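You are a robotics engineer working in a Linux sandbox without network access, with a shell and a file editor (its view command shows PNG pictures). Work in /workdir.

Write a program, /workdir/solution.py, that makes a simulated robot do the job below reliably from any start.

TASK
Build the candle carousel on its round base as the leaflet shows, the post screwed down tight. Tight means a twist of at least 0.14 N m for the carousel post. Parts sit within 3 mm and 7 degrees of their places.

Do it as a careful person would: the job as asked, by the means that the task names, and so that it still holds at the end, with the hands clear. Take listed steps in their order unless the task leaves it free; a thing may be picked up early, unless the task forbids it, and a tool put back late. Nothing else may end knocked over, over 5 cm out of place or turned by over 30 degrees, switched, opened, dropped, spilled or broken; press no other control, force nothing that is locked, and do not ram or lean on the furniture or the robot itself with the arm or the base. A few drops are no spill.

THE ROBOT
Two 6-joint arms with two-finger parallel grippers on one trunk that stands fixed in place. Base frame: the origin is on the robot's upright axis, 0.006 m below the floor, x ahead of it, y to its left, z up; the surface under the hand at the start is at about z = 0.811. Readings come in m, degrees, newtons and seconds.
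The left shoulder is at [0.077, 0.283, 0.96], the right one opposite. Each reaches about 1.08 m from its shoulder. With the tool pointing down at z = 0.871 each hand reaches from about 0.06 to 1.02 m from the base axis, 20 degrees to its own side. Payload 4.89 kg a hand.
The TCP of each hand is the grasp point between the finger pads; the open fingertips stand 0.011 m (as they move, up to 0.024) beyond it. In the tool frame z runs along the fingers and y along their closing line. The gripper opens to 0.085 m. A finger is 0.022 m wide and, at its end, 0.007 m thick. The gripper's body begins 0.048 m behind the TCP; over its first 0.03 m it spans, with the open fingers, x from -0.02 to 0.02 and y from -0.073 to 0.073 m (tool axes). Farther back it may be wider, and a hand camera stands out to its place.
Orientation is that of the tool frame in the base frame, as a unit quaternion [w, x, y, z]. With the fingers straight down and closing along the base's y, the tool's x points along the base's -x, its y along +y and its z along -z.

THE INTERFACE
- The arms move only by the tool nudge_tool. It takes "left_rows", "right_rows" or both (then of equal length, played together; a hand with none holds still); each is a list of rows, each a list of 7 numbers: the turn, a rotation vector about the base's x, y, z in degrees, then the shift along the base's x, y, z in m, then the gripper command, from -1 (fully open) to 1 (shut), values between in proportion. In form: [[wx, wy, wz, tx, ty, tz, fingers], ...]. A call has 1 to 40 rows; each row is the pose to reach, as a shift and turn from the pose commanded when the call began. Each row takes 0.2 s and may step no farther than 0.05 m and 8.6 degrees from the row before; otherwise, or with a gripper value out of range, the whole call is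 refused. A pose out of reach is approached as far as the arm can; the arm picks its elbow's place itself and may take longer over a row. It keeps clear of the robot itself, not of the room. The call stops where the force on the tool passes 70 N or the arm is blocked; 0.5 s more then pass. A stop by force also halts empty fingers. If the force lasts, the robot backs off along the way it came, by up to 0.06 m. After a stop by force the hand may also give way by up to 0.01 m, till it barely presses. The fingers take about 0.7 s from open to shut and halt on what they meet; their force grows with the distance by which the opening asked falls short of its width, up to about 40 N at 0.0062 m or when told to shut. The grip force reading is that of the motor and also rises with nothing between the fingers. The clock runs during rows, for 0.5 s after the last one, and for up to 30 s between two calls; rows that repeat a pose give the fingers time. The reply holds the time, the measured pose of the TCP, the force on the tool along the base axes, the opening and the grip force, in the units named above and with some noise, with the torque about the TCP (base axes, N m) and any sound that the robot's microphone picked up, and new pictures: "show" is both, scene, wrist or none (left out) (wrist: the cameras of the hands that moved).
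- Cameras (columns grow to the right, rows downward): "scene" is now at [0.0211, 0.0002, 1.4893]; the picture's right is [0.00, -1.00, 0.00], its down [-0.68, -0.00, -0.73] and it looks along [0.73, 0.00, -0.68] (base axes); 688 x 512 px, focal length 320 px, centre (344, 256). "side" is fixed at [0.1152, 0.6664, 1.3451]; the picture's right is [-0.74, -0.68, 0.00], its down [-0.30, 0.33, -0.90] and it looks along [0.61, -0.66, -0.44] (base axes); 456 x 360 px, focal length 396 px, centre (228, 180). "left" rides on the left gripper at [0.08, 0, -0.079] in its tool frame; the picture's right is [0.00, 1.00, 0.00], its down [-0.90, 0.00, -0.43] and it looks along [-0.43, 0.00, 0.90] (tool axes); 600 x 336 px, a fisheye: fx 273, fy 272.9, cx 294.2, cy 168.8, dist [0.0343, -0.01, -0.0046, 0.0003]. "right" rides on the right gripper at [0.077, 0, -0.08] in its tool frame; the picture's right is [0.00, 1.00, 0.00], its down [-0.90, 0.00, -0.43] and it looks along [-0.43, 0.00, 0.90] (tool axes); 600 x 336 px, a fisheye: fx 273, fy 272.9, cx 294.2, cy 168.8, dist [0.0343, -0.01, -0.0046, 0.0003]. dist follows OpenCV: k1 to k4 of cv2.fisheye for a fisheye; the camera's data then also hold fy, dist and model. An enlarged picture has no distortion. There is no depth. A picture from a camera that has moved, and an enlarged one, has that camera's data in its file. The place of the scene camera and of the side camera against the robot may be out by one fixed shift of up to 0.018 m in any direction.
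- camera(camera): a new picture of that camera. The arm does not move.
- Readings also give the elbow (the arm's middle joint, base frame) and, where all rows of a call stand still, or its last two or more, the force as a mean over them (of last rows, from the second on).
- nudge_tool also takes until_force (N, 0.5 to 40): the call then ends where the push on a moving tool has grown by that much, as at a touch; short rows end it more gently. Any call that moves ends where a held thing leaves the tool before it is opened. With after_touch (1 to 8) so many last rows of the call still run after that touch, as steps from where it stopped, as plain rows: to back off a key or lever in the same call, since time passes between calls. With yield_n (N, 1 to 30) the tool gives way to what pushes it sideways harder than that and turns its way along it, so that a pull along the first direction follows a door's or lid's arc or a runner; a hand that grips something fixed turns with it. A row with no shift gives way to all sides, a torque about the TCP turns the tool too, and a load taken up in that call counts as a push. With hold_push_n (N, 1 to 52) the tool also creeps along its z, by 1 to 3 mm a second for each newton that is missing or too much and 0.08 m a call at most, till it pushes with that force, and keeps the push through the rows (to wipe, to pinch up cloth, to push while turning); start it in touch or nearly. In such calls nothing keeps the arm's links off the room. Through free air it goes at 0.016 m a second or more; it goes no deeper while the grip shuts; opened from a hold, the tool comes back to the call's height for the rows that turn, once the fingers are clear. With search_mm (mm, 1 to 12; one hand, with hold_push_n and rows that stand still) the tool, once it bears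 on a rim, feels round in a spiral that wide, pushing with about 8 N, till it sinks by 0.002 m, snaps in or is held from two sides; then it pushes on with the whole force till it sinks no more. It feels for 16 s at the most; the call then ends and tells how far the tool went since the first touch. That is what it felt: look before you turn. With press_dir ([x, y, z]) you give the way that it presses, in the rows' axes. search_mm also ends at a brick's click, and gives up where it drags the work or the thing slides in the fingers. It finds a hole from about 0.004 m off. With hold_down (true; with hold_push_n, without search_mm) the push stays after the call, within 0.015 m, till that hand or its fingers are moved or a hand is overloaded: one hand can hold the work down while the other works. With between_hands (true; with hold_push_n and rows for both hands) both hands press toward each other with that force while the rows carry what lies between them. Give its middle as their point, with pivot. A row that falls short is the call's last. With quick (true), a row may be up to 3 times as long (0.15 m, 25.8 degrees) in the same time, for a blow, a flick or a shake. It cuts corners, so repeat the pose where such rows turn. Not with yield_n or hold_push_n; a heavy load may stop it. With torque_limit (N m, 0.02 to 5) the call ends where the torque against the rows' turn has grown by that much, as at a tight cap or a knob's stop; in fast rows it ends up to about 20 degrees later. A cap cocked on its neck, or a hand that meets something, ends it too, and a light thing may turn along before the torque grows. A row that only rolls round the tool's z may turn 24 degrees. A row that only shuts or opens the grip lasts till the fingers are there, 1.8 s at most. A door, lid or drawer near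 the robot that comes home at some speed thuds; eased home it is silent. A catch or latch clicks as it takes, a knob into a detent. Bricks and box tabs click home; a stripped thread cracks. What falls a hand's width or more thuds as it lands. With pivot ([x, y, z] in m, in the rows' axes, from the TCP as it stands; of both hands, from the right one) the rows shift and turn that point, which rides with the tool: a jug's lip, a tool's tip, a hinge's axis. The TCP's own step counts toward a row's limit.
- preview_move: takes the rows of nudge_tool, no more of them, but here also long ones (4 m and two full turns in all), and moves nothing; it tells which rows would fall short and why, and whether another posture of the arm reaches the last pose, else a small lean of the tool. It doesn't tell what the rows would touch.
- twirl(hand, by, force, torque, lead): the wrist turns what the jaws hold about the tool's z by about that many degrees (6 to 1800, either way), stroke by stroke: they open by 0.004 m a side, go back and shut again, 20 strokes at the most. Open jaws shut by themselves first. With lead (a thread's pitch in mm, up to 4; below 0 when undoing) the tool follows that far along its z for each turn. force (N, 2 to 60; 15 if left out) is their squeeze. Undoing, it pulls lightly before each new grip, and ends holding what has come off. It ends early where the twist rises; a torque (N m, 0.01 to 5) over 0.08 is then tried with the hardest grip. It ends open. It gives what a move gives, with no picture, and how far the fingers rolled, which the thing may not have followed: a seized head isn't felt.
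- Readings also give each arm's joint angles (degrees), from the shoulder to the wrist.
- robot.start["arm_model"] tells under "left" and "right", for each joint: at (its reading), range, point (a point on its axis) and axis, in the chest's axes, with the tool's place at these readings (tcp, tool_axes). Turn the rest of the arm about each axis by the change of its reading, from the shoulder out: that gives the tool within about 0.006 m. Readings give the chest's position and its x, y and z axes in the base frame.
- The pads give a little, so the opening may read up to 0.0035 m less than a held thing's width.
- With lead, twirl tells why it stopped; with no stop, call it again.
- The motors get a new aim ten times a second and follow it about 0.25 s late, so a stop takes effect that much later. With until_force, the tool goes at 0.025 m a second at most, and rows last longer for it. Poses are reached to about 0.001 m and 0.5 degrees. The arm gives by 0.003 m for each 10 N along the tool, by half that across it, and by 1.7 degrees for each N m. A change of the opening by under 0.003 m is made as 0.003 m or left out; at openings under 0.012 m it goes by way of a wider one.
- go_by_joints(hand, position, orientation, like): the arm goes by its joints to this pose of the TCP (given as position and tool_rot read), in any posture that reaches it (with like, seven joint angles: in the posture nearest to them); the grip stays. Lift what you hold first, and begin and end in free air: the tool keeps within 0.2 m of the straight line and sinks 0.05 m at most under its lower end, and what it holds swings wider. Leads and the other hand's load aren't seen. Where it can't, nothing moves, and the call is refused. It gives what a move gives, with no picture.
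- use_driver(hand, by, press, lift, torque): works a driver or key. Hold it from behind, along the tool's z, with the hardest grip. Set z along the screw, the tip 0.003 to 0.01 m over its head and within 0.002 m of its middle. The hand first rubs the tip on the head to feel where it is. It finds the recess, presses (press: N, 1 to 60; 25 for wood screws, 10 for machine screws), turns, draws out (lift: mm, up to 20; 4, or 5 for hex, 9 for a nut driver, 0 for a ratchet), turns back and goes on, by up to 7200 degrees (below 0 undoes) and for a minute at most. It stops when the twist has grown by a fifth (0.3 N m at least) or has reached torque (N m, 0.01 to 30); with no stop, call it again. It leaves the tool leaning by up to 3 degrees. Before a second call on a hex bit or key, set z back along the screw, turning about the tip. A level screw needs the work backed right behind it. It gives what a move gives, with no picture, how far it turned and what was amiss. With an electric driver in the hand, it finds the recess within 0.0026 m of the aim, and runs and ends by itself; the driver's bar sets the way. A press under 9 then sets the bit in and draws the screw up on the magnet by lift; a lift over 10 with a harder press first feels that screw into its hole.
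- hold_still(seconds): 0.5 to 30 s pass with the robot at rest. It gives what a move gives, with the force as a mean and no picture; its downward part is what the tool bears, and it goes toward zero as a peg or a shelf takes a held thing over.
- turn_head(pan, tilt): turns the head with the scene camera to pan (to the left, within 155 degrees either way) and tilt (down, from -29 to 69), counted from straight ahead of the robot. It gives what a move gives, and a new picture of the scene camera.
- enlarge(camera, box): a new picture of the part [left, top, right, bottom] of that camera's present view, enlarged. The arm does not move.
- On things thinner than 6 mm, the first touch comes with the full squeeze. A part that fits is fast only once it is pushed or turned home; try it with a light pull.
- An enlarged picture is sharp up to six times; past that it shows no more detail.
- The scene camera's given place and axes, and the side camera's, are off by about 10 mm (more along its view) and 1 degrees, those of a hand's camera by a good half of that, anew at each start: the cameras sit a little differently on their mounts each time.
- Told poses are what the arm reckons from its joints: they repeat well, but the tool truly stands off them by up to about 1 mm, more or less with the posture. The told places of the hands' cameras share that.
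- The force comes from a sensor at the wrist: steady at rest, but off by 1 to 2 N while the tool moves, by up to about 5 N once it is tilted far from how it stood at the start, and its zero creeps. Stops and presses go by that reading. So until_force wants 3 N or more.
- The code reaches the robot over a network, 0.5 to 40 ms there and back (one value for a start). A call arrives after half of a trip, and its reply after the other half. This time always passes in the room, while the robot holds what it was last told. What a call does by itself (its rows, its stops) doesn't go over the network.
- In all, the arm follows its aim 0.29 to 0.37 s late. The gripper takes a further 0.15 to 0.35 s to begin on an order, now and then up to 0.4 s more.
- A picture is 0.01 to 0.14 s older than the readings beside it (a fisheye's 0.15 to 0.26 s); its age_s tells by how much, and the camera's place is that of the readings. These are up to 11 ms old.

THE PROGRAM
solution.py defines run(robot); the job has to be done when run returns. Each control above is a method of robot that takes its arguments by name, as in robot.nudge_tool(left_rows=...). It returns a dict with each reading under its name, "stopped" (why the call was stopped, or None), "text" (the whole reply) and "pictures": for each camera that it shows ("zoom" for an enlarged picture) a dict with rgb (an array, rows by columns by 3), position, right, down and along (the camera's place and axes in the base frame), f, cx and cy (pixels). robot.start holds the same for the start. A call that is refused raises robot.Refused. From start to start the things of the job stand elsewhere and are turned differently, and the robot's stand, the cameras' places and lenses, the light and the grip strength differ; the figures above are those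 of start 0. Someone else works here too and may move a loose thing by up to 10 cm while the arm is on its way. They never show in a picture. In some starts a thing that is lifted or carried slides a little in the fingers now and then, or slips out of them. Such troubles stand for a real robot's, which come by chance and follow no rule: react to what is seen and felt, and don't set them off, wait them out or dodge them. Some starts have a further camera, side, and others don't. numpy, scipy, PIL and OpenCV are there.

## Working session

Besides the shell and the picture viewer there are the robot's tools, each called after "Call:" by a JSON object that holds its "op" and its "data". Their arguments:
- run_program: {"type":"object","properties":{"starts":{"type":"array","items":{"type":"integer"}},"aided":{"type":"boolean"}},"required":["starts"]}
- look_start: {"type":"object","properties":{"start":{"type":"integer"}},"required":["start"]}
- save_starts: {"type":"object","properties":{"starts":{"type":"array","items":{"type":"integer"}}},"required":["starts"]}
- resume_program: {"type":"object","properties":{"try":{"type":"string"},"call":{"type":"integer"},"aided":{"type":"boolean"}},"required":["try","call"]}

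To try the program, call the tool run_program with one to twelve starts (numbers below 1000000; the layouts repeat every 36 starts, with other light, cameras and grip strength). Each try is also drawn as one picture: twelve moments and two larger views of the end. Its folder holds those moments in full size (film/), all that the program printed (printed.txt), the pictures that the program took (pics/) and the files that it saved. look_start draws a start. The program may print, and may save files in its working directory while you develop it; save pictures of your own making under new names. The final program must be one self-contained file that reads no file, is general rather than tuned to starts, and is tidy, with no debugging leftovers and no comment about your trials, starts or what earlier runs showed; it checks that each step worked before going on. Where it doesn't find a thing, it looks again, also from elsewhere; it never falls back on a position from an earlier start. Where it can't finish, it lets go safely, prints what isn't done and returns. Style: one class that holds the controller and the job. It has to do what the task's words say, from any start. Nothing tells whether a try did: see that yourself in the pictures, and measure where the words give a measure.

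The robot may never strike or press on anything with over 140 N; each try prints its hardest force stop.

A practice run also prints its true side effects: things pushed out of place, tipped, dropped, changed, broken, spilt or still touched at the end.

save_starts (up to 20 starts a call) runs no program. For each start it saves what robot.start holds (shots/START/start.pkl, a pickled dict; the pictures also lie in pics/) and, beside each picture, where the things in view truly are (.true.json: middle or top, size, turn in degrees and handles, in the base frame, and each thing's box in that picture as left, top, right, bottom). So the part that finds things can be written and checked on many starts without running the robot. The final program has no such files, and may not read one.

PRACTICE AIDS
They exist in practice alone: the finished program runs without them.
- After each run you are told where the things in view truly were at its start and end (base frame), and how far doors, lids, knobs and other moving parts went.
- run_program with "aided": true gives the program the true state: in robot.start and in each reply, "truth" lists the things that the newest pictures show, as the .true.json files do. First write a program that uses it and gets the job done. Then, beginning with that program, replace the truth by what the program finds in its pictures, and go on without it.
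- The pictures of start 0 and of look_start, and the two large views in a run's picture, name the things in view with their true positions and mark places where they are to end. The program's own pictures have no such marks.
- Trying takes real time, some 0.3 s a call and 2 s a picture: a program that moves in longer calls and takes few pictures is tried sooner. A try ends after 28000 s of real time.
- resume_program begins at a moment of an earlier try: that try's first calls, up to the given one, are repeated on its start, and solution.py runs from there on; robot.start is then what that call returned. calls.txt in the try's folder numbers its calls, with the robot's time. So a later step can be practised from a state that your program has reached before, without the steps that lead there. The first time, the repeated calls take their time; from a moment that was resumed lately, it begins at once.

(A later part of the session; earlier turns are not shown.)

```bash
cd /workdir && sed -n 431,850p src/c_job.py
```

```text
        cameras, sightings, residual = [], [], 0.0
        for (aside, lean), doubt in zip(((0, 0), (65, 22), (-60, 0), (0, 32)), (50, 25, 15, 15)):
            self.face(hand, middle_of(base), 180 - side * aside, lean, 0.28)
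            view = self.sight_base(hand, doubt)
            cameras.append(view.pose @ inverse(self.correction[hand]))
            sightings.append(cameras[-1] @ inverse(view.pose) @ base.pose)
            self.correction[hand], base.pose, residual = hand_eye(cameras, sightings)
        if residual > 1.6 * MM:
            self.correction[hand] = np.eye(4)
            raise Trouble(f'the views of the {hand} camera disagree')

    def get_bearings(self):
        """Finds everything roughly, calibrates the cameras, and finds everything again."""
        for hand in HANDS:
            if not self.built and self.tool(hand)[2, 3] < 1.16:
                self.move(hand, frame((-0.03, 0, 1.18 - self.tool(hand)[2, 3])) @ self.tool(hand))
        self.park()
        self.built = []
        self.survey(())
        base = self.built[0]
        view = self.sight_base('scene', 20)
        base_to_camera = inverse(base.pose) @ view.pose
        self.calibrate('right')
        self.calibrate('left')
        self.correction['scene'] = inverse(told_pose(self.lenses['scene'])) @ base.pose @ base_to_camera
        self.table = base.pose[2, 3]
        self.park()
        self.survey(LEAFLET)

    def watch(self, hand, target, work):
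        """Takes an idle hand's camera to where it sees the target while the other hand is at the work poses."""
        arms = [thing for tool in work for thing in self.arm(OTHER[hand], tool)]
        cloud, middle = self.obstacles(more=arms), apply(self.built[0].pose, 0.11 * UP)
        spots = target + lattice(*[(-0.012, 0.012)] * 2, (0.002, 0.02))
        own_ray = unit(self.eye(OTHER[hand], work[0])[:3, 3] - target)

        def merit(tool):
            eye = self.eye(hand, tool)
            if angle_between(eye[:3, 2], unit(middle - eye[:3, 3])) > 8 * DEG or self.room(hand, tool, cloud) < 0.03:
                return -np.inf
            ray = eye[:3, 3] - target
            effort = length((tool - self.tool(hand))[:3, 3])
            return (2 * in_sight(spots, eye[:3, 3], [*arms[:7], *self.built]).mean() - 2 * length(ray)
                    + min(length(np.cross(unit(ray), own_ray)), 0.8) - 0.3 * (effort > 0) - 0.3 * effort)

        tools = [self.viewpoint(hand, middle, *place) for place in lattice(AROUND, (20 * DEG, 38 * DEG), (0.34, 0.42))]
        for tool in sorted([self.tool(hand), *tools], key=merit, reverse=True)[:6]:
            if merit(tool) > -np.inf and self.best_route(hand, tool)[1] > 0.01:
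                self.set_fingers(hand, FULL_OPENING)
                self.travel(hand, tool)
                return hand
        self.travel(hand, self.parking(hand))
        return 'scene'

    # ----------------------------------------------------------------------------------------------- gripping

    def awkwardness(self, hand, place, grip, cloud, headroom=0.0):
        """How cramped a grip is, where the hand must also back off and rise by the headroom; infinite if it can't.
        Poses that were tried in vain count as awkward too."""
        tool = place @ grip.pose
        poses, gaps = (tool, tool @ rise(-STAND_OFF), rise(headroom) @ tool), np.full(3, np.inf)
        joints = [posture(hand, pose) for pose in poses]
        if not all(joints):
            return np.inf
        for pose in poses[:2]:
            gaps = np.minimum(gaps, self.gaps(hand, pose, cloud, grip.opening))
            if gaps.min() < MM:
                return np.inf
        cramp = (np.maximum(1 - gaps / (0.006, 0.018, 0.035), 0) ** 2).sum()
        strain = max(max(abs(each.roll) - 110 * DEG, 0) + max(each.span - 0.77, 0) / 0.04 for each in joints)
        repeats = sum(length((tool - old)[:3, 3]) < 0.02 and np.abs(tool - old).max() < 0.35 for old in self.tried)
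        return 3 * cramp + strain + 0.1 * abs(joints[0].roll) + repeats

    def best_turn(self, hand, place, grip, cloud, headroom):
        """The least awkward turn of a grip round the place's axis: its awkwardness, and the turned grip."""
        grips = [moved(grip, spin(turn + bearing(place[2, :3])) @ grip.pose) for turn in AROUND]
        costs = [self.awkwardness(hand, place, each, cloud, headroom) for each in grips]
        return min(costs), grips[int(np.argmin(costs))]

    def approach(self, hand, thing, grip):
        """Brings the open fingers round a thing, after a last look at it from close by."""
        self.tried.append(thing.pose @ grip.pose)
        self.make_room(hand, [thing.pose @ grip.pose])
        self.set_fingers(hand, grip.opening)
        self.travel(hand, thing.pose @ grip.pose @ rise(-STAND_OFF))
        if not (self.find_carousel(hand) if thing in self.built else self.find_again(hand, thing)):
            raise Trouble(f'the {thing.kind} is not where it was')
        goal = thing.pose @ grip.pose
        if length((goal @ rise(-STAND_OFF) - self.tool(hand))[:3, 3]) > 0.045:
            raise Trouble(f'the {thing.kind} has been moved')
        self.engaged.add(hand)
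        self.move(hand, goal @ rise(-STAND_OFF))
        if self.move(hand, goal @ rise(-6 * MM), step=5 * MM, until_force=5):
            if self.move(hand, goal, step=1.5 * MM, until_force=5):
                return
        if length((goal - self.tool(hand))[:3, 3]) > 4 * MM:
            raise Trouble(f'the fingers met something on their way round the {thing.kind}')
        self.move(hand, rise(1.5 * MM) @ self.tool(hand))

    def clasp(self, hand, grip):
        self.set_fingers(hand, 0.0)
        if not max(grip.width - 5 * MM, 1.5 * MM) < self.width(hand) < grip.width + 2.5 * MM:
            raise Trouble(f'the {hand} hand did not get its grip')

    def release(self, hand, opening):
        self.load[hand] = None
        self.set_fingers(hand, opening)
        self.move(hand, self.tool(hand) @ rise(-STAND_OFF), step=0.012, rest=2)
        self.engaged.discard(hand)

    def pick_up(self, hand, part, grip):
        self.approach(hand, part, grip)
        self.clasp(hand, grip)
        part.in_hand, part.grip, self.load[hand] = inverse(self.tool(hand)) @ part.pose, grip, part
        part.attitude = frame(-np.r_[middle_of(part)[:2], skin_of([part])[:, 2].min()]) @ part.pose
        self.move(hand, rise(0.045) @ self.tool(hand), step=8 * MM)
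        self.check_load(hand)

    def check_load(self, hand):
        part = self.load[hand]
        if self.width(hand) < 1.5 * MM:
            self.load[hand] = None
            self.loose.remove(part)
            raise Trouble(f'the {part.kind} slipped out of the fingers')

    def over(self, hand, place, height):
        """The tool pose that has the held part in line with a place, so high above it."""
        part = self.load[hand]
        upright = frame(apply(place, height * UP), swing(part.pose[:3, 2], place[:3, 2]))
        return upright @ frame(-part.pose[:3, 3]) @ self.tool(hand)

    def resting_poses(self, hand):
        """Tool poses that put the held part on a free spot near the carousel: upright, or else as it was taken."""
        part = self.load[hand]
        cloud = self.obstacles([part])

        def remoteness(spot):
            return length(spot - middle_of(self.built[0])) - 10 * gap_to(moved(part, frame(spot)), cloud, 0.07)

        for attitude in (np.eye(4), part.attitude):
            for spot in sorted(self.plain_spots, key=remoteness)[:40:2]:
                held = moved(part.grip, attitude @ inverse(part.in_hand))
                cost, grip = self.best_turn(hand, frame(spot + 2 * MM * UP), held, cloud, 0.04)
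                if cost < 4:
                    yield frame(spot) @ grip.pose

    def set_down(self, hand):
        """Lowers the held part onto a free spot of the table, or else onto what is under it, and lets go."""
        part = self.load[hand]
        for tool in self.resting_poses(hand):
            if self.best_route(hand, rise(0.03) @ tool)[1] > 0:
                self.travel(hand, rise(0.03) @ tool)
                break
        self.move(hand, rise(self.table - part.pose[2, 3] - 0.02) @ self.tool(hand), step=1.5 * MM, until_force=4)
        self.release(hand, part.grip.opening)

    def let_go(self):
        for hand in sorted(self.engaged):
            if self.load[hand] and self.width(hand) > 1.5 * MM:
                self.set_down(hand)
            else:
                self.release(hand, min(max(self.opening[hand], self.width(hand) + 0.013), FULL_OPENING))

    # ------------------------------------------------------------------------------------------------ building

    def plan(self, kind):
        """Chooses the part, seat, hand and grip that are least awkward; lying parts and far seats come first.
        A grip that cannot seat the part is the last choice: it serves to put the part down somewhere better."""
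        step, cloud = LEAFLET[kind], self.obstacles()
        carrier = self.piece(step.carrier)
        seats = sorted(self.free_seats(kind), key=lambda at: -length((carrier.pose @ at)[:3, 3] - shoulder_of('left')))
        parts = sorted((thing for thing in self.loose if thing.kind == kind), key=tilt_of, reverse=True)
        best = Record(cost=np.inf)

        @functools.cache
        def seating(hand, rank, order):
            grip = step.grips[rank]
            cost = self.best_turn(hand, carrier.pose @ seats[order], grip, cloud, step.entry + 0.03)[0]
            return min(cost + 0.6 * order, 20 + 10 * grip.pose[2, 2])

        for part, (rank, grip), hand in itertools.product(parts, enumerate(step.grips), HANDS):
            cost = 0.15 * rank + 0.5 * length(middle_of(part) - shoulder_of(hand)) - 2 * tilt_of(part)
            if cost < best.cost:
                taking, turned_grip = self.best_turn(hand, part.pose, grip, cloud, 0.05)
                for order, seat in enumerate(seats):
                    if cost + taking + 0.6 * order < best.cost and cost + taking + seating(hand, rank, order) < best.cost:
                        best = Record(cost=cost + taking + seating(hand, rank, order), part=part, seat=seat, hand=hand,
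                                      grip=turned_grip)
        if best.cost == np.inf:
            raise Trouble(f'there is no {kind} that a hand can take')
        return best

    def compare(self, hand, observer, part, carrier):
        """Measures a part and its carrier against each other, from two sides."""
        group = self.fixed_to(carrier.kind)
        views = [self.look(hand, skin_of([part]), 0.045), self.look(observer, skin_of([part, *group]), 0.012)]
        if not self.measure(views, group, freedom(4, 1, 0, 4), freedom(15, 3, 0, 180 / carrier.shape.symmetry)):
            self.find_carousel(observer)
            raise Trouble(f'the {carrier.kind} is not where it was')
        self.follow(carrier)
        turn = 3 * bool(part.shape.symmetry)
        if not self.measure(views, [part], freedom(3.5, 3, 2, turn), freedom(14, 12, 14, turn)):
            raise Trouble(f'the {part.kind} is not where it should be')
        fit(views, [([part], freedom(2, 2, 2, turn)), (group, freedom(2, 2, 1, 2))], self.screens([part, *group]))
        self.follow(carrier)

    def line_up(self, hand, observer, carrier, seat, entry):
        """Brings the held part to just above where it meets its carrier, looking again after any larger correction."""
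        part = self.load[hand]
        for _ in range(4):
            self.check_load(hand)
            self.compare(hand, observer, part, carrier)
            part.in_hand = inverse(self.tool(hand)) @ part.pose
            place = carrier.pose @ seat
            off = inverse(place) @ part.pose
            goal = self.over(hand, place, entry + 3 * MM)
            if length(off[:2, 3]) > 2 * MM:
                self.move(hand, self.over(hand, place, max(off[2, 3], entry + 8 * MM)), step=5 * MM, turn_step=3 * DEG)
            self.settle(hand, goal, apply(place, entry * UP))
            if length(off[:2, 3]) < MM and length(off[:2, 2]) < DEG and off[2, 3] < entry + 10 * MM:
                return

    def lower(self, hand, place, entry):
        """Lowers the held part by touch. Gives the height above its seat at which it came to bear."""
        legs = [(entry - 4 * MM, 0.8 * MM, 4), (4 * MM, 3 * MM, 6), (-6 * MM, 0.8 * MM, 4)]
        for height, step, force in legs if entry > 0.012 else legs[2:]:
            if not self.move(hand, self.over(hand, place, height), step=step, until_force=force):
                break
        self.check_load(hand)
        return (inverse(place) @ self.load[hand].pose)[2, 3]

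    def feel_home(self, hand, place, entry, reach):
        """Lowers the held part, and while it catches at the entry tries again close by. True if it went home."""
        height = entry + 2 * MM
        for aside in [*np.zeros((2, 3)), *circle(reach, 0, 4)]:
            aim = place @ frame(aside)
            self.settle(hand, self.over(hand, aim, height + MM), apply(aim, entry * UP))
            height = self.lower(hand, aim, entry)
            if abs(height - entry) > 3.5 * MM:
                break
        return -3.5 * MM < height < 2 * MM

    def insert(self, hand, seat):
        """Carries the held part to its seat and lowers it home. Gives the camera that watches."""
        part = self.load[hand]
        step = LEAFLET[part.kind]
        carrier, hover = self.piece(step.carrier), step.entry + 0.02
        place, held = carrier.pose @ seat, moved(part.grip, inverse(part.in_hand))
        cost, grip = self.best_turn(hand, place, held, self.obstacles([part]), hover)
        if cost == np.inf:
            raise Trouble(f'the {part.kind} cannot be seated as it is held')
        work = [place @ rise(hover) @ grip.pose, place @ grip.pose, place @ grip.pose @ rise(-STAND_OFF)]
        self.tried.append(work[1])
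        self.make_room(hand, work)
        self.travel(hand, work[0])
        self.check_load(hand)
        observer = self.watch(OTHER[hand], apply(place, step.entry * UP), work)
        for reach in (0.6 * MM, 1.2 * MM, 0.6 * MM):
            self.line_up(hand, observer, carrier, seat, step.entry)
            if self.feel_home(hand, carrier.pose @ seat, step.entry, reach):
                return observer
            self.move(hand, self.over(hand, carrier.pose @ seat, step.entry + 8 * MM), step=5 * MM, rest=2)
        raise Trouble(f'the {part.kind} does not go home')

    def add(self, kind):
        """Puts one more part of a kind in its place."""
        if not self.free_seats(kind):
            return
        plan = self.plan(kind)
        self.pick_up(plan.hand, plan.part, plan.grip)
        try:
            observer = self.insert(plan.hand, plan.seat)
        except Trouble:
            if not self.load[plan.hand]:
                raise
            observer = self.insert(plan.hand, plan.seat)
        self.release(plan.hand, plan.grip.opening)
        self.compare(plan.hand, observer, plan.part, self.piece(LEAFLET[kind].carrier))
        if not self.count_in(plan.part, plan.seat):
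            raise Trouble(f'the {kind} does not sit in its place')

    def run_down(self):
        """Spins the post down its thread by the top of its rod."""
        post, cloud = self.piece('post'), self.obstacles()
        options = [(*self.best_turn(hand, post.pose, ROD_GRIPS[0], cloud, 0), hand) for hand in HANDS]
        _, grip, hand = min(options, key=lambda option: option[0] + length((self.tool(option[2]) - post.pose)[:2, 3]))
        self.make_room(hand, [post.pose @ spin(turn) @ grip.pose for turn in steps(120 * DEG, 30 * DEG)])
        self.approach(hand, post, grip)
        self.clasp(hand, grip)
        self.move(hand, self.tool(hand) @ spin(80 * DEG), hold_push_n=4)
        left = 360 * THREAD_TURNS - 80 - STROKE / DEG
        while left > 30:
            reply = self.call('twirl', hand=hand, by=left, force=40, lead=THREAD_PITCH_MM)
            left = 0 if reply['stopped'] else left - max(reply['fingers rolled'], 60)
        self.release(hand, grip.opening)
        self.post_sunk = THREAD_TURNS * THREAD_PITCH_MM * MM
        self.follow(post.carrier)
        self.find_carousel(hand)

    def moment(self, hand, count=1):
        """The torque on the hand about the post's axis, as a mean of so many readings."""
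        post = self.piece('post').pose
        lever = (self.tool(hand) - post)[:3, 3]
        replies = [self.readings, *(self.call('hold_still', seconds=0.5) for _ in range(count - 1))]
        return np.mean([reply[f'{hand}_torque'] + np.cross(lever, reply[f'{hand}_wrist_force'])
                        for reply in replies], 0) @ post[:3, 2]

    def plan_tightening(self):
        """A grip on the post's foot with room for a stroke, and a place for the other hand to hold the base down."""
        base, post, cloud = self.built[0], self.piece('post'), self.obstacles()
        sweep = [post.pose @ spin(share * STROKE) for share in (0, 0.5, 1)]
        options = []
        for hand, grip, turn in itertools.product(HANDS, FOOT_GRIPS, AROUND):
            grip = moved(grip, spin(turn) @ grip.pose)
            cost = max(self.awkwardness(hand, place, grip, cloud) for place in sweep)
            options.append(Record(cost=cost + SIDE[hand] * (sweep[1] @ grip.pose)[1, 2], hand=hand, grip=grip))
        holds = [moved(grip, frame(spot * MM) @ spin(turn) @ grip.pose)
                 for spot in circle(62, CUPS[0, 2], 4) for grip in PRESSING_GRIPS for turn in AROUND[::2]]
        for option in sorted(options, key=lambda option: option.cost)[:8]:
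            tools = [place @ option.grip.pose @ rise(-back) for place in sweep for back in (0, STAND_OFF)]
            cloud = self.obstacles(more=[thing for tool in tools for thing in self.arm(option.hand, tool)])
            costs = [self.awkwardness(OTHER[option.hand], base.pose, hold, cloud) for hold in holds]
            if option.cost + min(costs) < np.inf:
                return option.hand, option.grip, holds[int(np.argmin(costs))]
        raise Trouble('the hands have no room to tighten the post')

    def stroke(self, hand, grip):
        """Winds back, grips the foot and turns it in small steps. Gives the twist after each step."""
        post = self.piece('post').pose
        tools = [post @ spin(turn) @ grip.pose for turn in np.linspace(STROKE, 0, 11)]
        self.move(hand, tools[-1], rest=2)
        idle_at_end = self.moment(hand, 2)
        self.play(hand, tools[::-1] + tools[:1] * 2)
        idle = np.linspace(self.moment(hand, 2), idle_at_end, len(tools))
        self.clasp(hand, grip)
        twists = []
        for tool, zero in zip(tools[1:], idle[1:]):
            self.move(hand, tool, turn_step=3 * DEG, rest=2)
            twists.append(self.moment(hand) - zero)
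            if twists[-1] > TWIST_LIMIT:
                break
        self.set_fingers(hand, grip.opening)
        return np.array(twists)

    def tighten(self):
        """Turns the post by its thick foot, with the base held down, until two strokes have met enough twist."""
        hand, grip, hold = self.plan_tightening()
        helper, firm_strokes = OTHER[hand], 0
        self.approach(helper, self.built[0], hold)
        self.play(helper, [self.tool(helper)] * 8, hold_push_n=18, hold_down=True, press_dir=[0, 0, -1])
        if (self.built[0].pose @ hold.pose - self.tool(helper))[2, 3] > 0.012:
            raise Trouble('the base is not under the fingers')
        self.approach(hand, self.piece('post'), grip)
        for _ in range(MOST_STROKES):
            twists = self.stroke(hand, grip)
            firm_strokes += bool(twists.max() > TWIST_LIMIT or (twists > TWIST_ENOUGH).sum() >= 3)
            if firm_strokes == 2:
                self.release(hand, grip.opening)
                return self.release(helper, 0.0)
        raise Trouble('the post does not come tight')

    def inspect(self):
        """Looks the carousel over with the hands clear of it. Pieces that no camera shows are taken off the list."""
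        unseen = self.built[2:]
        for camera in ('scene', *HANDS):
            self.park()
            if unseen and camera in HANDS:
                self.face(camera, apply(self.built[0].pose, 0.11 * UP), 180 - 50 * SIDE[camera], 30, 0.36)
            if unseen and self.find_carousel(camera):
                view = self.look(camera, skin_of(self.built), 0.01)
                unseen = [part for part in unseen if not self.measure(
                    [view], [part], freedom(2, 1, 3, 180 / part.shape.symmetry if part.shape.symmetry else 0))]
        self.park()
        if unseen:
            self.built = [thing for thing in self.built if thing not in unseen]
            self.done = min(index for index, task in enumerate(self.tasks()) if task.kinds == (unseen[0].kind,))
            raise Trouble(f'the {unseen[0].kind} is no longer in its place')

    def tasks(self):
        """The whole job in the leaflet's order, each task with the kinds of part to look for if it goes wrong."""
        def task(name, action, *kinds):
            return Record(name=name, do=functools.partial(action, *kinds), kinds=kinds)

        adding = [task(f'fit {kind} {number + 1} of {len(step.seats)}', self.add, kind)
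                  for kind, step in LEAFLET.items() for number in range(len(step.seats))]
        return [task('find the parts', self.get_bearings), adding[0], task('screw the post down', self.run_down),
                task('tighten the post', self.tighten), *adding[1:], task('check the carousel', self.inspect)]

    def build(self):
        """Works through the tasks. After any trouble it lets go, looks at the table afresh and tries again."""
        tasks, setbacks, in_a_row = self.tasks(), 0, 0
        while self.done < len(tasks) and setbacks < MOST_SETBACKS and in_a_row < MOST_SETBACKS_IN_A_ROW:
            try:
                if in_a_row and self.done:
                    self.let_go()
                    self.take_stock(tasks[self.done].kinds)
                self.perform(tasks[self.done])
                in_a_row = 0
            except Trouble as trouble:
                print(f'Trouble: {trouble}.')
                setbacks, in_a_row = setbacks + 1, in_a_row + 1
        if self.done == len(tasks):
            return print('The carousel is built.')
        try:
            self.let_go()
            self.park()
        except Trouble as trouble:
            print(f'Trouble: {trouble}.')
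        print('Not done:', '; '.join(task.name for task in tasks[self.done:]))

    def perform(self, task):
        task.do()
        self.done, self.tried = self.done + 1, []


def run(robot):
    CarouselBuilder(robot).build()
```

```bash
cd /workdir && cat mk.sh dev/hooks.py dev/lg.sh dev/seg.sh dev/sh.py dev/ed.py; ls runs | tail -20; nproc
```

```text
#!/bin/bash
# mk.sh final | mk.sh MAXT [snapshot] [extra file]
cd /workdir
if [ "$1" = final ]; then cat src/a_geom.py src/b_vision.py src/c_job.py > solution.py
else cat src/a_geom.py src/b_vision.py src/c_job.py dev/hooks.py $3 > solution.py; echo "MAXT = ${1:-0}" >> solution.py
[ -n "$2" ] && echo "RESUME = '/workdir/runs/$2'" >> solution.py; fi
python -c "import solution" && rm -rf __pycache__


# ======== development hooks (not part of the final program)
import os, time, pickle, traceback
np.set_printoptions(precision=2, suppress=True, linewidth=200)
_LOG = [None]; _N = [0]; _B = [None]; _LAST = {}
def log(*a):
    if _LOG[0] is None: _LOG[0] = open('log.txt', 'w')
    print('%6.1f c%d' % (_B[0].readings['clock'], _B[0].ncalls), *a, file=_LOG[0], flush=True)
def desc(p): return f"{np.round(p[:3,3]*1000,1)} t{np.round(np.arcsin(np.clip(p[:2,2],-1,1))/DEG,1)} y{bearing(p[:3,0])/DEG:.0f}"
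def tdesc(p): return f"{np.round(p[:3,3]*1000)} lean {angle_between(-p[:3,2],UP)/DEG:.0f}@{bearing(-p[:3,2])/DEG:.0f} cam@{bearing(p[:3,0])/DEG:.0f}"
def _overlay(views, things, screens, tag):
    ims = []
    for view in views:
        im = view.rgb.astype(np.uint8).copy()
        for t in things:
            for q in drawn(view, t.pose, *outline(t, view.pose[:3,3], [*screens, *(o for o in things if o is not t)]))[1]:
                cv2.circle(im, tuple(np.int32(np.round(np.clip(q,-99,2000)*8))), 7, (0,255,255), -1, cv2.LINE_AA, 3)
        ims.append(np.pad(im, ((0, max(0,700-im.shape[0])), (0,0), (0,0)))[:max(v.size[1] for v in views)])
    _N[0] += 1
    cv2.imwrite('o%03d_%s.jpg' % (_N[0], tag.replace(' ','')), np.hstack(ims)[:,:,::-1])
    return _N[0]
_fit = fit
def fit(views, groups, screens, **k):
    r = _fit(views, groups, screens, **k)
    things = [t for g,_ in groups for t in g]
    n = _overlay(views, things, screens, things[0].kind)
    log('     fit o%03d' % n, ' | '.join(f"{g[0].kind} {desc(g[0].pose)} share {s:.2f} col {shows_colour(views,g[0],screens):.2f}" + (f" det {g[0].score:.2f}" if hasattr(g[0],'score') and g[0] not in _B[0].parts() else '') for (g,_),s in zip(groups,r)))
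    return r
_hand_eye = hand_eye
def hand_eye(c, s):
    r = _hand_eye(c, s)
    if len(c) > 3: log('   handeye', r[0][:3,3]*1000, turn_of(r[0])/DEG, 'res %.2f' % (r[2]*1000), desc(r[1]))
    return r
class Dev(CarouselBuilder):
    ncalls = 0
    def call(self, control, **a):
        self.ncalls += 1
        r = super().call(control, **a)
        extra = [l for l in r['text'].split('\n') if any(w in l for w in ('sound','heard','thud','click','crack','microphone'))]
        if r.get('stopped') and 'as much as was asked' not in r['stopped'] or extra: log('   !', control, r.get('stopped'), extra)
        if control == 'twirl': log('   twirl', r['fingers rolled'], r['strokes'], tdesc(self.tool(a['hand'])))
        return r
    def plan(self, kind):
        t = time.process_time(); p = super().plan(kind)
        log('PLAN', kind, p.hand, 'cost %.2f' % p.cost, 'take', tdesc(p.part.pose @ p.grip.pose), 'cpu %.1f' % (time.process_time()-t)); return p
    def perform(self, task):
        self.snap(''); log('STEP', self.done, task.name)
        return super().perform(task)
    def snap(self, tag):
        state = {k: v for k, v in vars(self).items() if k not in ('robot', 'readings')}
        def plain(x, memo):
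            if isinstance(x, Record):
                if id(x) not in memo:
                    memo[id(x)] = d = {'__rec__': 1}
                    d.update({k: plain(v, memo) for k, v in vars(x).items() if k not in ('shape', 'fields', 'tone')})
                return memo[id(x)]
            if isinstance(x, list): return [plain(v, memo) for v in x]
            if isinstance(x, dict): return {k: plain(v, memo) for k, v in x.items()}
            if isinstance(x, np.ndarray) and x.ndim == 3 and x.dtype == np.float32: return x.astype(np.uint8)
            return x
        if SNAP: pickle.dump(plain({**state, 'readings': {k: v for k, v in self.readings.items() if k != 'pictures'}}, {}), open('snap%d.pkl' % self.ncalls, 'wb'))
    def best_route(self, hand, goal):
        t = time.process_time(); w, r = super().best_route(hand, goal)
        log('   route', hand, tdesc(goal), 'legs', w and len(w), 'room %.0f' % (r*1000), 'cpu %.1f' % (time.process_time()-t)); return w, r
    def clasp(self, hand, grip):
        try: super().clasp(hand, grip)
        finally: log('  clasp', hand, 'w %.1f of %.1f' % (self.width(hand)*1000, grip.width*1000), self.readings[hand+'_gripper_force'], self.readings[hand+'_wrist_force'])
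    def compare(self, hand, observer, part, carrier):
        before = inverse(self.tool(hand)) @ part.pose
        r = super().compare(hand, observer, part, carrier)
        off = min((inverse(carrier.pose @ s) @ part.pose for s in LEAFLET[part.kind].seats), key=lambda o: length(o[:2,3]))
        log('  COMPARE', part.kind, 'held' if self.load[hand] else 'FREE', 'off', desc(off), 'inhand change', desc(inverse(before) @ inverse(self.tool(hand)) @ part.pose))
        return r
    def lower(self, hand, place, entry):
        r = super().lower(hand, place, entry)
        log('  LOWER', self.load[hand].kind, 'bears at %.1f' % (r*1000), desc(inverse(place) @ self.load[hand].pose), self.readings[hand+'_wrist_force'], bool(self.readings['stopped'])); return r
    def moment(self, hand, count=1):
        r = super().moment(hand, count); _LAST.setdefault('m', []).append(r); return r
    def stroke(self, hand, grip):
        _LAST['m'] = []; r = super().stroke(hand, grip); y = ''
        if 'truth' in self.robot.start:
            self.ncalls += 1; T = {t['name']: t['yaw'] for t in self.robot.camera(camera=hand).get('truth', []) if 'yaw' in t}
            y = (T.get('carousel post', 0) - T.get('carousel base', 0)) % 360, T.get('carousel base')
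        log('  TWIST', r, y, self.readings[OTHER[hand]+'_wrist_force']); return r
    def take_stock(self, wanted):
        t = time.process_time(); log('STOCK', wanted and list(wanted)[:1]); super().take_stock(wanted)
        log('STOCK done cpu %.1f' % (time.process_time()-t), {k: self.missing(k) for k in LEAFLET if self.missing(k)}, [(f.kind, desc(f.pose), round(float(f.score),2)) for f in self.furniture if f.kind != 'holder'])
_print = print
def print(*a, **k):
    _print(*a, **k)
    if not k and str(a[0]).startswith('Trouble'):
        b = _B[0]; log('TROUBLE', *a); b.troubles = getattr(b, 'troubles', 0) + 1
        b.robot.camera(camera='scene'); b.ncalls += 1; b.snap('trouble')
        if b.troubles > MAXT: raise SystemError('too many troubles')
SNAP, MAXT, RESUME, YAWS = True, 0, None, False
def restore(b, path):
    def back(x, memo):
        if isinstance(x, dict) and '__rec__' in x:
            if id(x) not in memo:
                memo[id(x)] = r = Record()
                vars(r).update({k: back(v, memo) for k, v in x.items() if k != '__rec__'})
                if hasattr(r, 'kind'): r.shape = SHAPES[r.kind]
                if hasattr(r, 'focal'):
                    r.rgb = r.rgb.astype(np.float32); r.fields = {}; r.tone = cv2.GaussianBlur(16 * np.sqrt(r.rgb + 8), (0, 0), 0.9)
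                if hasattr(r, 'seat'): r.seat = next((s for s in LEAFLET[r.kind].seats if np.allclose(s, r.seat, atol=0.002)), r.seat)
            return memo[id(x)]
        if isinstance(x, list): return [back(v, memo) for v in x]
        if isinstance(x, dict): return {k: back(v, memo) for k, v in x.items()}
        return x
    state = back(pickle.load(open(path, 'rb')), {}); readings = state.pop('readings'); state.pop('troubles', 0); vars(b).update(state)
    return readings
def run(robot):
    t = time.time()
    if RESUME:
        b = Dev.__new__(Dev); b.robot, b.readings = robot, robot.start
        saved = restore(b, RESUME)
        if 'left_position' not in b.readings: b.readings = saved
    else: b = Dev(robot)
    _B[0] = b
    try: b.build()
    except SystemError: print('ABORT')
    except Exception: print('CRASH'); log(traceback.format_exc())
    finally:
        log('END real %.0f cpu %.0f' % (time.time()-t, time.process_time()), [x.kind for x in b.built]); print(len(b.built), 'built; troubles', getattr(b, 'troubles', 0))
#!/bin/bash
# condensed log
grep -v -E "route|fit o" /workdir/runs/$1/log.txt | cut -c1-${2:-170} | tr -s ' '
#!/bin/bash
# seg.sh RUN fromcall tocall [exclude-regex] [width]
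awk -v a=$2 -v b=$3 '{c=substr($2,2)+0; if(c>=a&&c<=b)print}' /workdir/runs/$1/log.txt | grep -v -E "${4:-STOCK|route}" | sed -E 's/^ *[0-9.]+ //; s/ cpu [0-9.]+//; s/inhand change/ih/; s/share /s/; s/col /c/' | tr -s ' ' | sed 's/\[ /[/g' | cut -c1-${5:-130}
import sys,glob,cv2,numpy as np
# sh.py RUN H n n n ... : overlays side by side in rows
d=sorted(glob.glob('/workdir/runs/'+sys.argv[1]))[-1]; H=int(sys.argv[2]); rows=[[]]; W=1400
for n in sys.argv[3:]:
    if ':' in n: r,n=n.split(':'); d=sorted(glob.glob('/workdir/runs/'+r))[-1]
    f=sorted(glob.glob(f'{d}/o{int(n):03d}_*' if n.isdigit() else f'{d}/{n}'))[-1]
    im=cv2.imread(f); k=min(H/im.shape[0],W/im.shape[1]); im=cv2.resize(im,(int(im.shape[1]*k),int(im.shape[0]*k)),interpolation=cv2.INTER_AREA); im=np.pad(im,((0,H-im.shape[0]),(0,0),(0,0)))
    cv2.putText(im,n[-14:],(4,16),0,0.5,(255,0,255),2)
    if sum(i.shape[1] for i in rows[-1])+im.shape[1]>W: rows.append([])
    rows[-1].append(im)
rows=[np.hstack(r) for r in rows]; W=max(r.shape[1] for r in rows)
cv2.imwrite('/workdir/dev/a.png',np.vstack([np.pad(r,((0,0),(0,W-r.shape[1]),(0,0))) for r in rows]))
class F:
    def __init__(s,p): s.p='/workdir/'+p; s.s=open(s.p).read()
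    def rep(s,a,b,cnt=1):
        assert s.s.count(a)==cnt,(a,s.s.count(a)); s.s=s.s.replace(a,b); return s
    def btw(s,a,b,new):
        i=s.s.index(a); j=s.s.index(b,i); s.s=s.s[:i]+new+s.s[j:]; return s
    def __enter__(s): return s
    def __exit__(s,t,*a):
        if t is None: open(s.p,'w').write(s.s)
010_start0
011_start0
012_start0
013_start0
013_start1
014_start0
014_start1
015_start1
016_start1
017_start1
018_start39
018_start49
018_start50
018_start52
018_start55
018_start62
019_start49
019_start50
019_start52
019_start55
2
```

```bash
cd /workdir && dev/lg.sh 019_start50 170 | grep -v -i "fit \|measure" | head -120
```

```text
 0.0 c0 STEP 0 find the parts
 7.7 c5 STOCK ()
 7.7 c20 STOCK done cpu 10.8 {} [('leaflet', '[ 725.2 -129.7 810. ] t[0. 0.] y7', 0.82), ('record player', '[461.5 564.9 810. ] t[0. 0.] y7', 0.63), ('phone', '[ 808. 
 39.2 c30 handeye [-6.97 0.77 0.9 ] [ 0.1 -0.11 0.71] res 0.24 [602.7 6.2 805.3] t[0. 0.1] y12
 60.8 c40 handeye [-4.19 1.05 -5.07] [ 0.46 -0.54 0.18] res 0.23 [602.7 5.9 805.6] t[0. 0.1] y12
 64.8 c42 STOCK ['post']
 64.8 c56 STOCK done cpu 9.8 {} [('leaflet', '[ 739.4 -148.8 805.6] t[0. 0.] y8', 0.8), ('record player', '[473.2 540.4 805.6] t[0. 0.] y7', 0.64), ('phone', '[ 825.8 -
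 64.8 c56 PLAN post left cost 0.71 take [721. 417. 983.] lean 20@-167 cam@-166 cpu 0.2
 90.7 c63 clasp left w 6.1 of 6.0 27.4 [-1.0, 0.5, 0.5]
 101.2 c68 COMPARE post held off [-1.2 0.8 29.4] t[-0.5 0.1] y-54 inhand change [-1.1 -0.6 3. ] t[-0.4 -0.3] y0
 107.1 c74 COMPARE post held off [-0. -0.4 9.6] t[-0. 0.1] y-54 inhand change [-0. -0.1 -0.2] t[-0.1 0. ] y0
 120.6 c83 LOWER post bears at -0.1 [-0.5 -0.4 -0.1] t[0. 0.1] y-54 [-0.8, -0.3, 0.9] True
 124.9 c87 COMPARE post FREE off [-0. 0. -0.4] t[-0. -0.1] y-54 inhand change [-0.2 0.3 -0.5] t[ 0.2 -0.2] y0
 124.9 c87 STEP 2 screw the post down
 135.9 c93 clasp left w 6.1 of 6.0 27.5 [0.3, 0.7, 0.7]
 204.8 c95 twirl 940.0 6 [ 602. 6. 1007.] lean 0@10 cam@21
 208.7 c98 STEP 3 tighten the post
 232.5 c111 ! nudge_tool stopped in row 1 (right hand): the force on the tool passed its limit at 70 N (the readings are from after the stop); the commanded pose is no
 245.9 c118 clasp left w 27.5 of 27.8 28.3 [1.3, 2.0, -1.0]
 264.6 c130 TWIST [0.07 0.01 0.12 0.03 0.02 0.08 0.1 0.14 0.17 0.26] (324.0, -85.0) [-3.1, -2.3, 6.5]
 272.7 c135 clasp left w 27.5 of 27.8 28.9 [0.7, 1.8, -0.1]
 279.7 c140 TWIST [0.3 0.29 0.47] (317.0, -86.0) [-3.0, -2.3, 6.4]
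 289.1 c145 clasp left w 27.5 of 27.8 28.9 [0.4, 1.2, -0.6]
 292.3 c148 TWIST [0.34] (317.0, -86.0) [-1.7, -3.3, 6.6]
 297.3 c150 PLAN platform right cost 1.73 take [ 630. -337. 839.] lean 38@-169 cam@-169 cpu 0.4
 314.9 c158 clasp right w 17.6 of 18.0 28.5 [-0.4, 0.3, -0.2]
 326.3 c164 COMPARE platform held off [ 0.1 1.3 171.8] t[0.2 0.7] y45 inhand change [ 0.1 -0.7 0.3] t[0.1 0.1] y1
 332.0 c170 COMPARE platform held off [ 0.4 0.3 157.2] t[-0.3 -0.3] y45 inhand change [-0. 0. -0.2] t[-0.1 0. ] y0
 357.9 c182 LOWER platform bears at -0.5 [-0.1 -0.4 -0.5] t[-0.1 0. ] y45 [0.0, -0.7, 0.6] True
 361.9 c186 COMPARE platform FREE off [-0.2 -0.6 -0.2] t[-0.1 0.1] y45 inhand change [-0.2 0.2 0.1] t[ 0. -0.] y-0
 361.9 c186 PLAN tree left cost 1.17 take [661. 227. 842.] lean 32@-115 cam@-91 cpu 2.0
 385.2 c195 clasp left w 25.9 of 26.8 28.5 [-1.8, 0.6, 0.9]
 399.0 c201 COMPARE tree held off [ 0.6 -0. 30.4] t[-0.6 -0.1] y-58 inhand change [ 0.4 -0.5 0.1] t[-0.3 -0.6] y-0
 404.3 c207 COMPARE tree held off [ 0. -0.3 13.8] t[0.3 0.4] y-58 inhand change [ 0.3 -0.1 -0.1] t[-0. 0.4] y0
 417.9 c216 LOWER tree bears at -0.2 [ 0.2 0.2 -0.2] t[-0.1 0. ] y-58 [-1.4, 0.9, 1.7] True
 422.1 c220 COMPARE tree FREE off [-0.3 0.3 -0.2] t[ 0.2 -0. ] y-58 inhand change [-0.4 -0.2 -0. ] t[0.2 0.2] y-0
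 422.1 c220 PLAN tree left cost 1.08 take [627. 269. 836.] lean 30@-174 cam@-175 cpu 1.0
 440.2 c227 clasp left w 25.9 of 26.8 28.7 [-1.5, 0.5, 0.1]
 453.0 c232 COMPARE tree held off [ 0.8 -1.6 29. ] t[-0.5 0.1] y-168 inhand change [ 0.5 0.7 -0.7] t[ 0.5 -0.2] y0
 458.3 c238 COMPARE tree held off [ 0.2 -0.5 13. ] t[-0.1 -0.5] y-168 inhand change [0.2 0. 0.2] t[-0. 0.3] y0
 472.1 c247 LOWER tree bears at -0.5 [ 0.2 -0.1 -0.5] t[ 0.3 -0.1] y-168 [0.6, -0.5, 0.1] True
 476.1 c251 COMPARE tree FREE off [ 0.2 0.5 -0.1] t[-0.2 -0.1] y-167 inhand change [ 0.2 -0.2 0.1] t[ 0.4 -0. ] y0
 476.1 c251 PLAN tree left cost 21.29 take [753. 158. 839.] lean 15@-115 cam@144 cpu 0.3
 494.9 c259 clasp left w 26.9 of 26.8 29.2 [-0.9, 0.4, 0.5]
 496.8 c260 TROUBLE Trouble: the tree cannot be seated as it is held.
 509.2 c265 STOCK ['tree']
 513.1 c271 STOCK done cpu 1.5 {} [('leaflet', '[ 739.4 -148.8 805.6] t[0. 0.] y8', 0.8), ('record player', '[473.2 540.4 805.6] t[0. 0.] y7', 0.64), ('phone', '[ 825.8 
 513.1 c271 PLAN tree left cost 20.56 take [699. 147. 839.] lean 21@36 cam@173 cpu 0.3
 526.7 c277 clasp left w 26.9 of 26.8 28.2 [-0.1, 1.2, 3.8]
 528.6 c278 TROUBLE Trouble: the tree cannot be seated as it is held.
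 540.6 c283 STOCK ['tree']
 544.4 c289 STOCK done cpu 1.4 {} [('leaflet', '[ 739.4 -148.8 805.6] t[0. 0.] y8', 0.8), ('record player', '[473.2 540.4 805.6] t[0. 0.] y7', 0.64), ('phone', '[ 825.8 
 544.4 c289 PLAN tree left cost 21.54 take [702. 141. 835.] lean 10@11 cam@-169 cpu 0.3
 558.1 c295 clasp left w 25.9 of 26.8 28.8 [-0.4, 0.7, 0.5]
 560.0 c296 TROUBLE Trouble: the tree cannot be seated as it is held.
 572.3 c301 STOCK ['tree']
 576.1 c307 STOCK done cpu 1.4 {} [('leaflet', '[ 739.4 -148.8 805.6] t[0. 0.] y8', 0.8), ('record player', '[473.2 540.4 805.6] t[0. 0.] y7', 0.64), ('phone', '[ 825.8 
 576.1 c307 PLAN tree left cost 20.65 take [694. 150. 835.] lean 2@-33 cam@147 cpu 0.4
 589.7 c313 clasp left w 25.9 of 26.8 28.9 [-0.4, 0.6, 0.0]
 591.6 c314 TROUBLE Trouble: the tree cannot be seated as it is held.
 603.5 c319 STOCK ['tree']
 607.3 c325 STOCK done cpu 1.5 {} [('leaflet', '[ 739.4 -148.8 805.6] t[0. 0.] y8', 0.8), ('record player', '[473.2 540.4 805.6] t[0. 0.] y7', 0.64), ('phone', '[ 825.8 
 607.3 c325 PLAN tree left cost 20.70 take [699. 155. 837.] lean 2@-62 cam@118 cpu 0.5
 621.3 c331 clasp left w 25.9 of 26.8 28.7 [-0.7, 0.0, 0.4]
 623.1 c332 TROUBLE Trouble: the tree cannot be seated as it is held.
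 623.1 c333 END real 584 cpu 62 ['base', 'post', 'platform', 'tree', 'tree']
```

```bash
cd /workdir && sed -n 98,122p runs/019_start50/calls.txt | cut -c1-420; dev/seg.sh 019_start50 98 118 'STOCK' 400
```

```text
98 208.8 s enlarge
99 212.3 s nudge_tool
100 214.2 s nudge_tool
101 214.2 s enlarge
102 215.3 s nudge_tool
103 219.0 s nudge_tool
104 220.7 s nudge_tool
105 223.0 s nudge_tool
106 225.4 s nudge_tool
107 230.3 s nudge_tool
108 230.3 s enlarge
109 230.6 s enlarge
110 231.6 s enlarge
111 232.5 s nudge_tool
112 236.4 s nudge_tool
113 237.8 s nudge_tool
114 239.1 s nudge_tool
115 240.1 s hold_still
116 243.4 s nudge_tool
117 244.4 s hold_still
118 245.9 s nudge_tool
119 247.6 s nudge_tool
120 249.3 s nudge_tool
121 251.0 s nudge_tool
122 252.6 s nudge_tool
c98 fit o058 base [601. 6. 805.6] t[-0. 0.] y4 s0.81 c0.67
c98 STEP 3 tighten the post
c99 route right [608. -105. 930.] lean 28@-86 cam@-86 legs 1 room 38
c101 fit o059 base [601.2 6.2 805.3] t[-0. 0.1] y4 s0.75 c0.93
c106 route left [622. 62. 920.] lean 40@70 cam@70 legs 2 room 26
c108 fit o060 base [601.1 6. 803.5] t[0.1 -0. ] y4 s0.49 c0.52
c110 fit o061 base [601.3 5.6 802.8] t[0.1 0.7] y4 s0.49 c0.52
c111 ! nudge_tool stopped in row 1 (right hand): the force on the tool passed its limit at 70 N (the readings are from after the stop); the commanded pose is now the measured one []
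c118 clasp left w 27.5 of 27.8 28.3 [1.3, 2.0, -1.0]
```

```bash
cd /workdir && ls runs/019_start50/film runs/019_start50 | grep -v "^o[0-9]" | head -60; cat runs/019_start50/printed.txt | tail -12
```

```text
runs/019_start50:
calls.txt
film
film.png
log.txt
pics
printed.txt
snap0.pkl
snap150.pkl
snap186.pkl
snap220.pkl
snap251.pkl
snap261.pkl
snap271.pkl
snap279.pkl
snap289.pkl
snap297.pkl
snap307.pkl
snap315.pkl
snap325.pkl
snap333.pkl
snap56.pkl
snap87.pkl
snap98.pkl
solution.py

runs/019_start50/film:
00_0s.png
01_26s.png
02_57s.png
03_87s.png
04_113s.png
05_205s.png
06_273s.png
07_344s.png
08_440s.png
09_524s.png
10_590s.png
11_623s.png
Trouble: the tree cannot be seated as it is held.
Trouble: the tree cannot be seated as it is held.
Trouble: the tree cannot be seated as it is held.
Trouble: the tree cannot be seated as it is held.
Trouble: the tree cannot be seated as it is held.
ABORT
5 built; troubles 5
```

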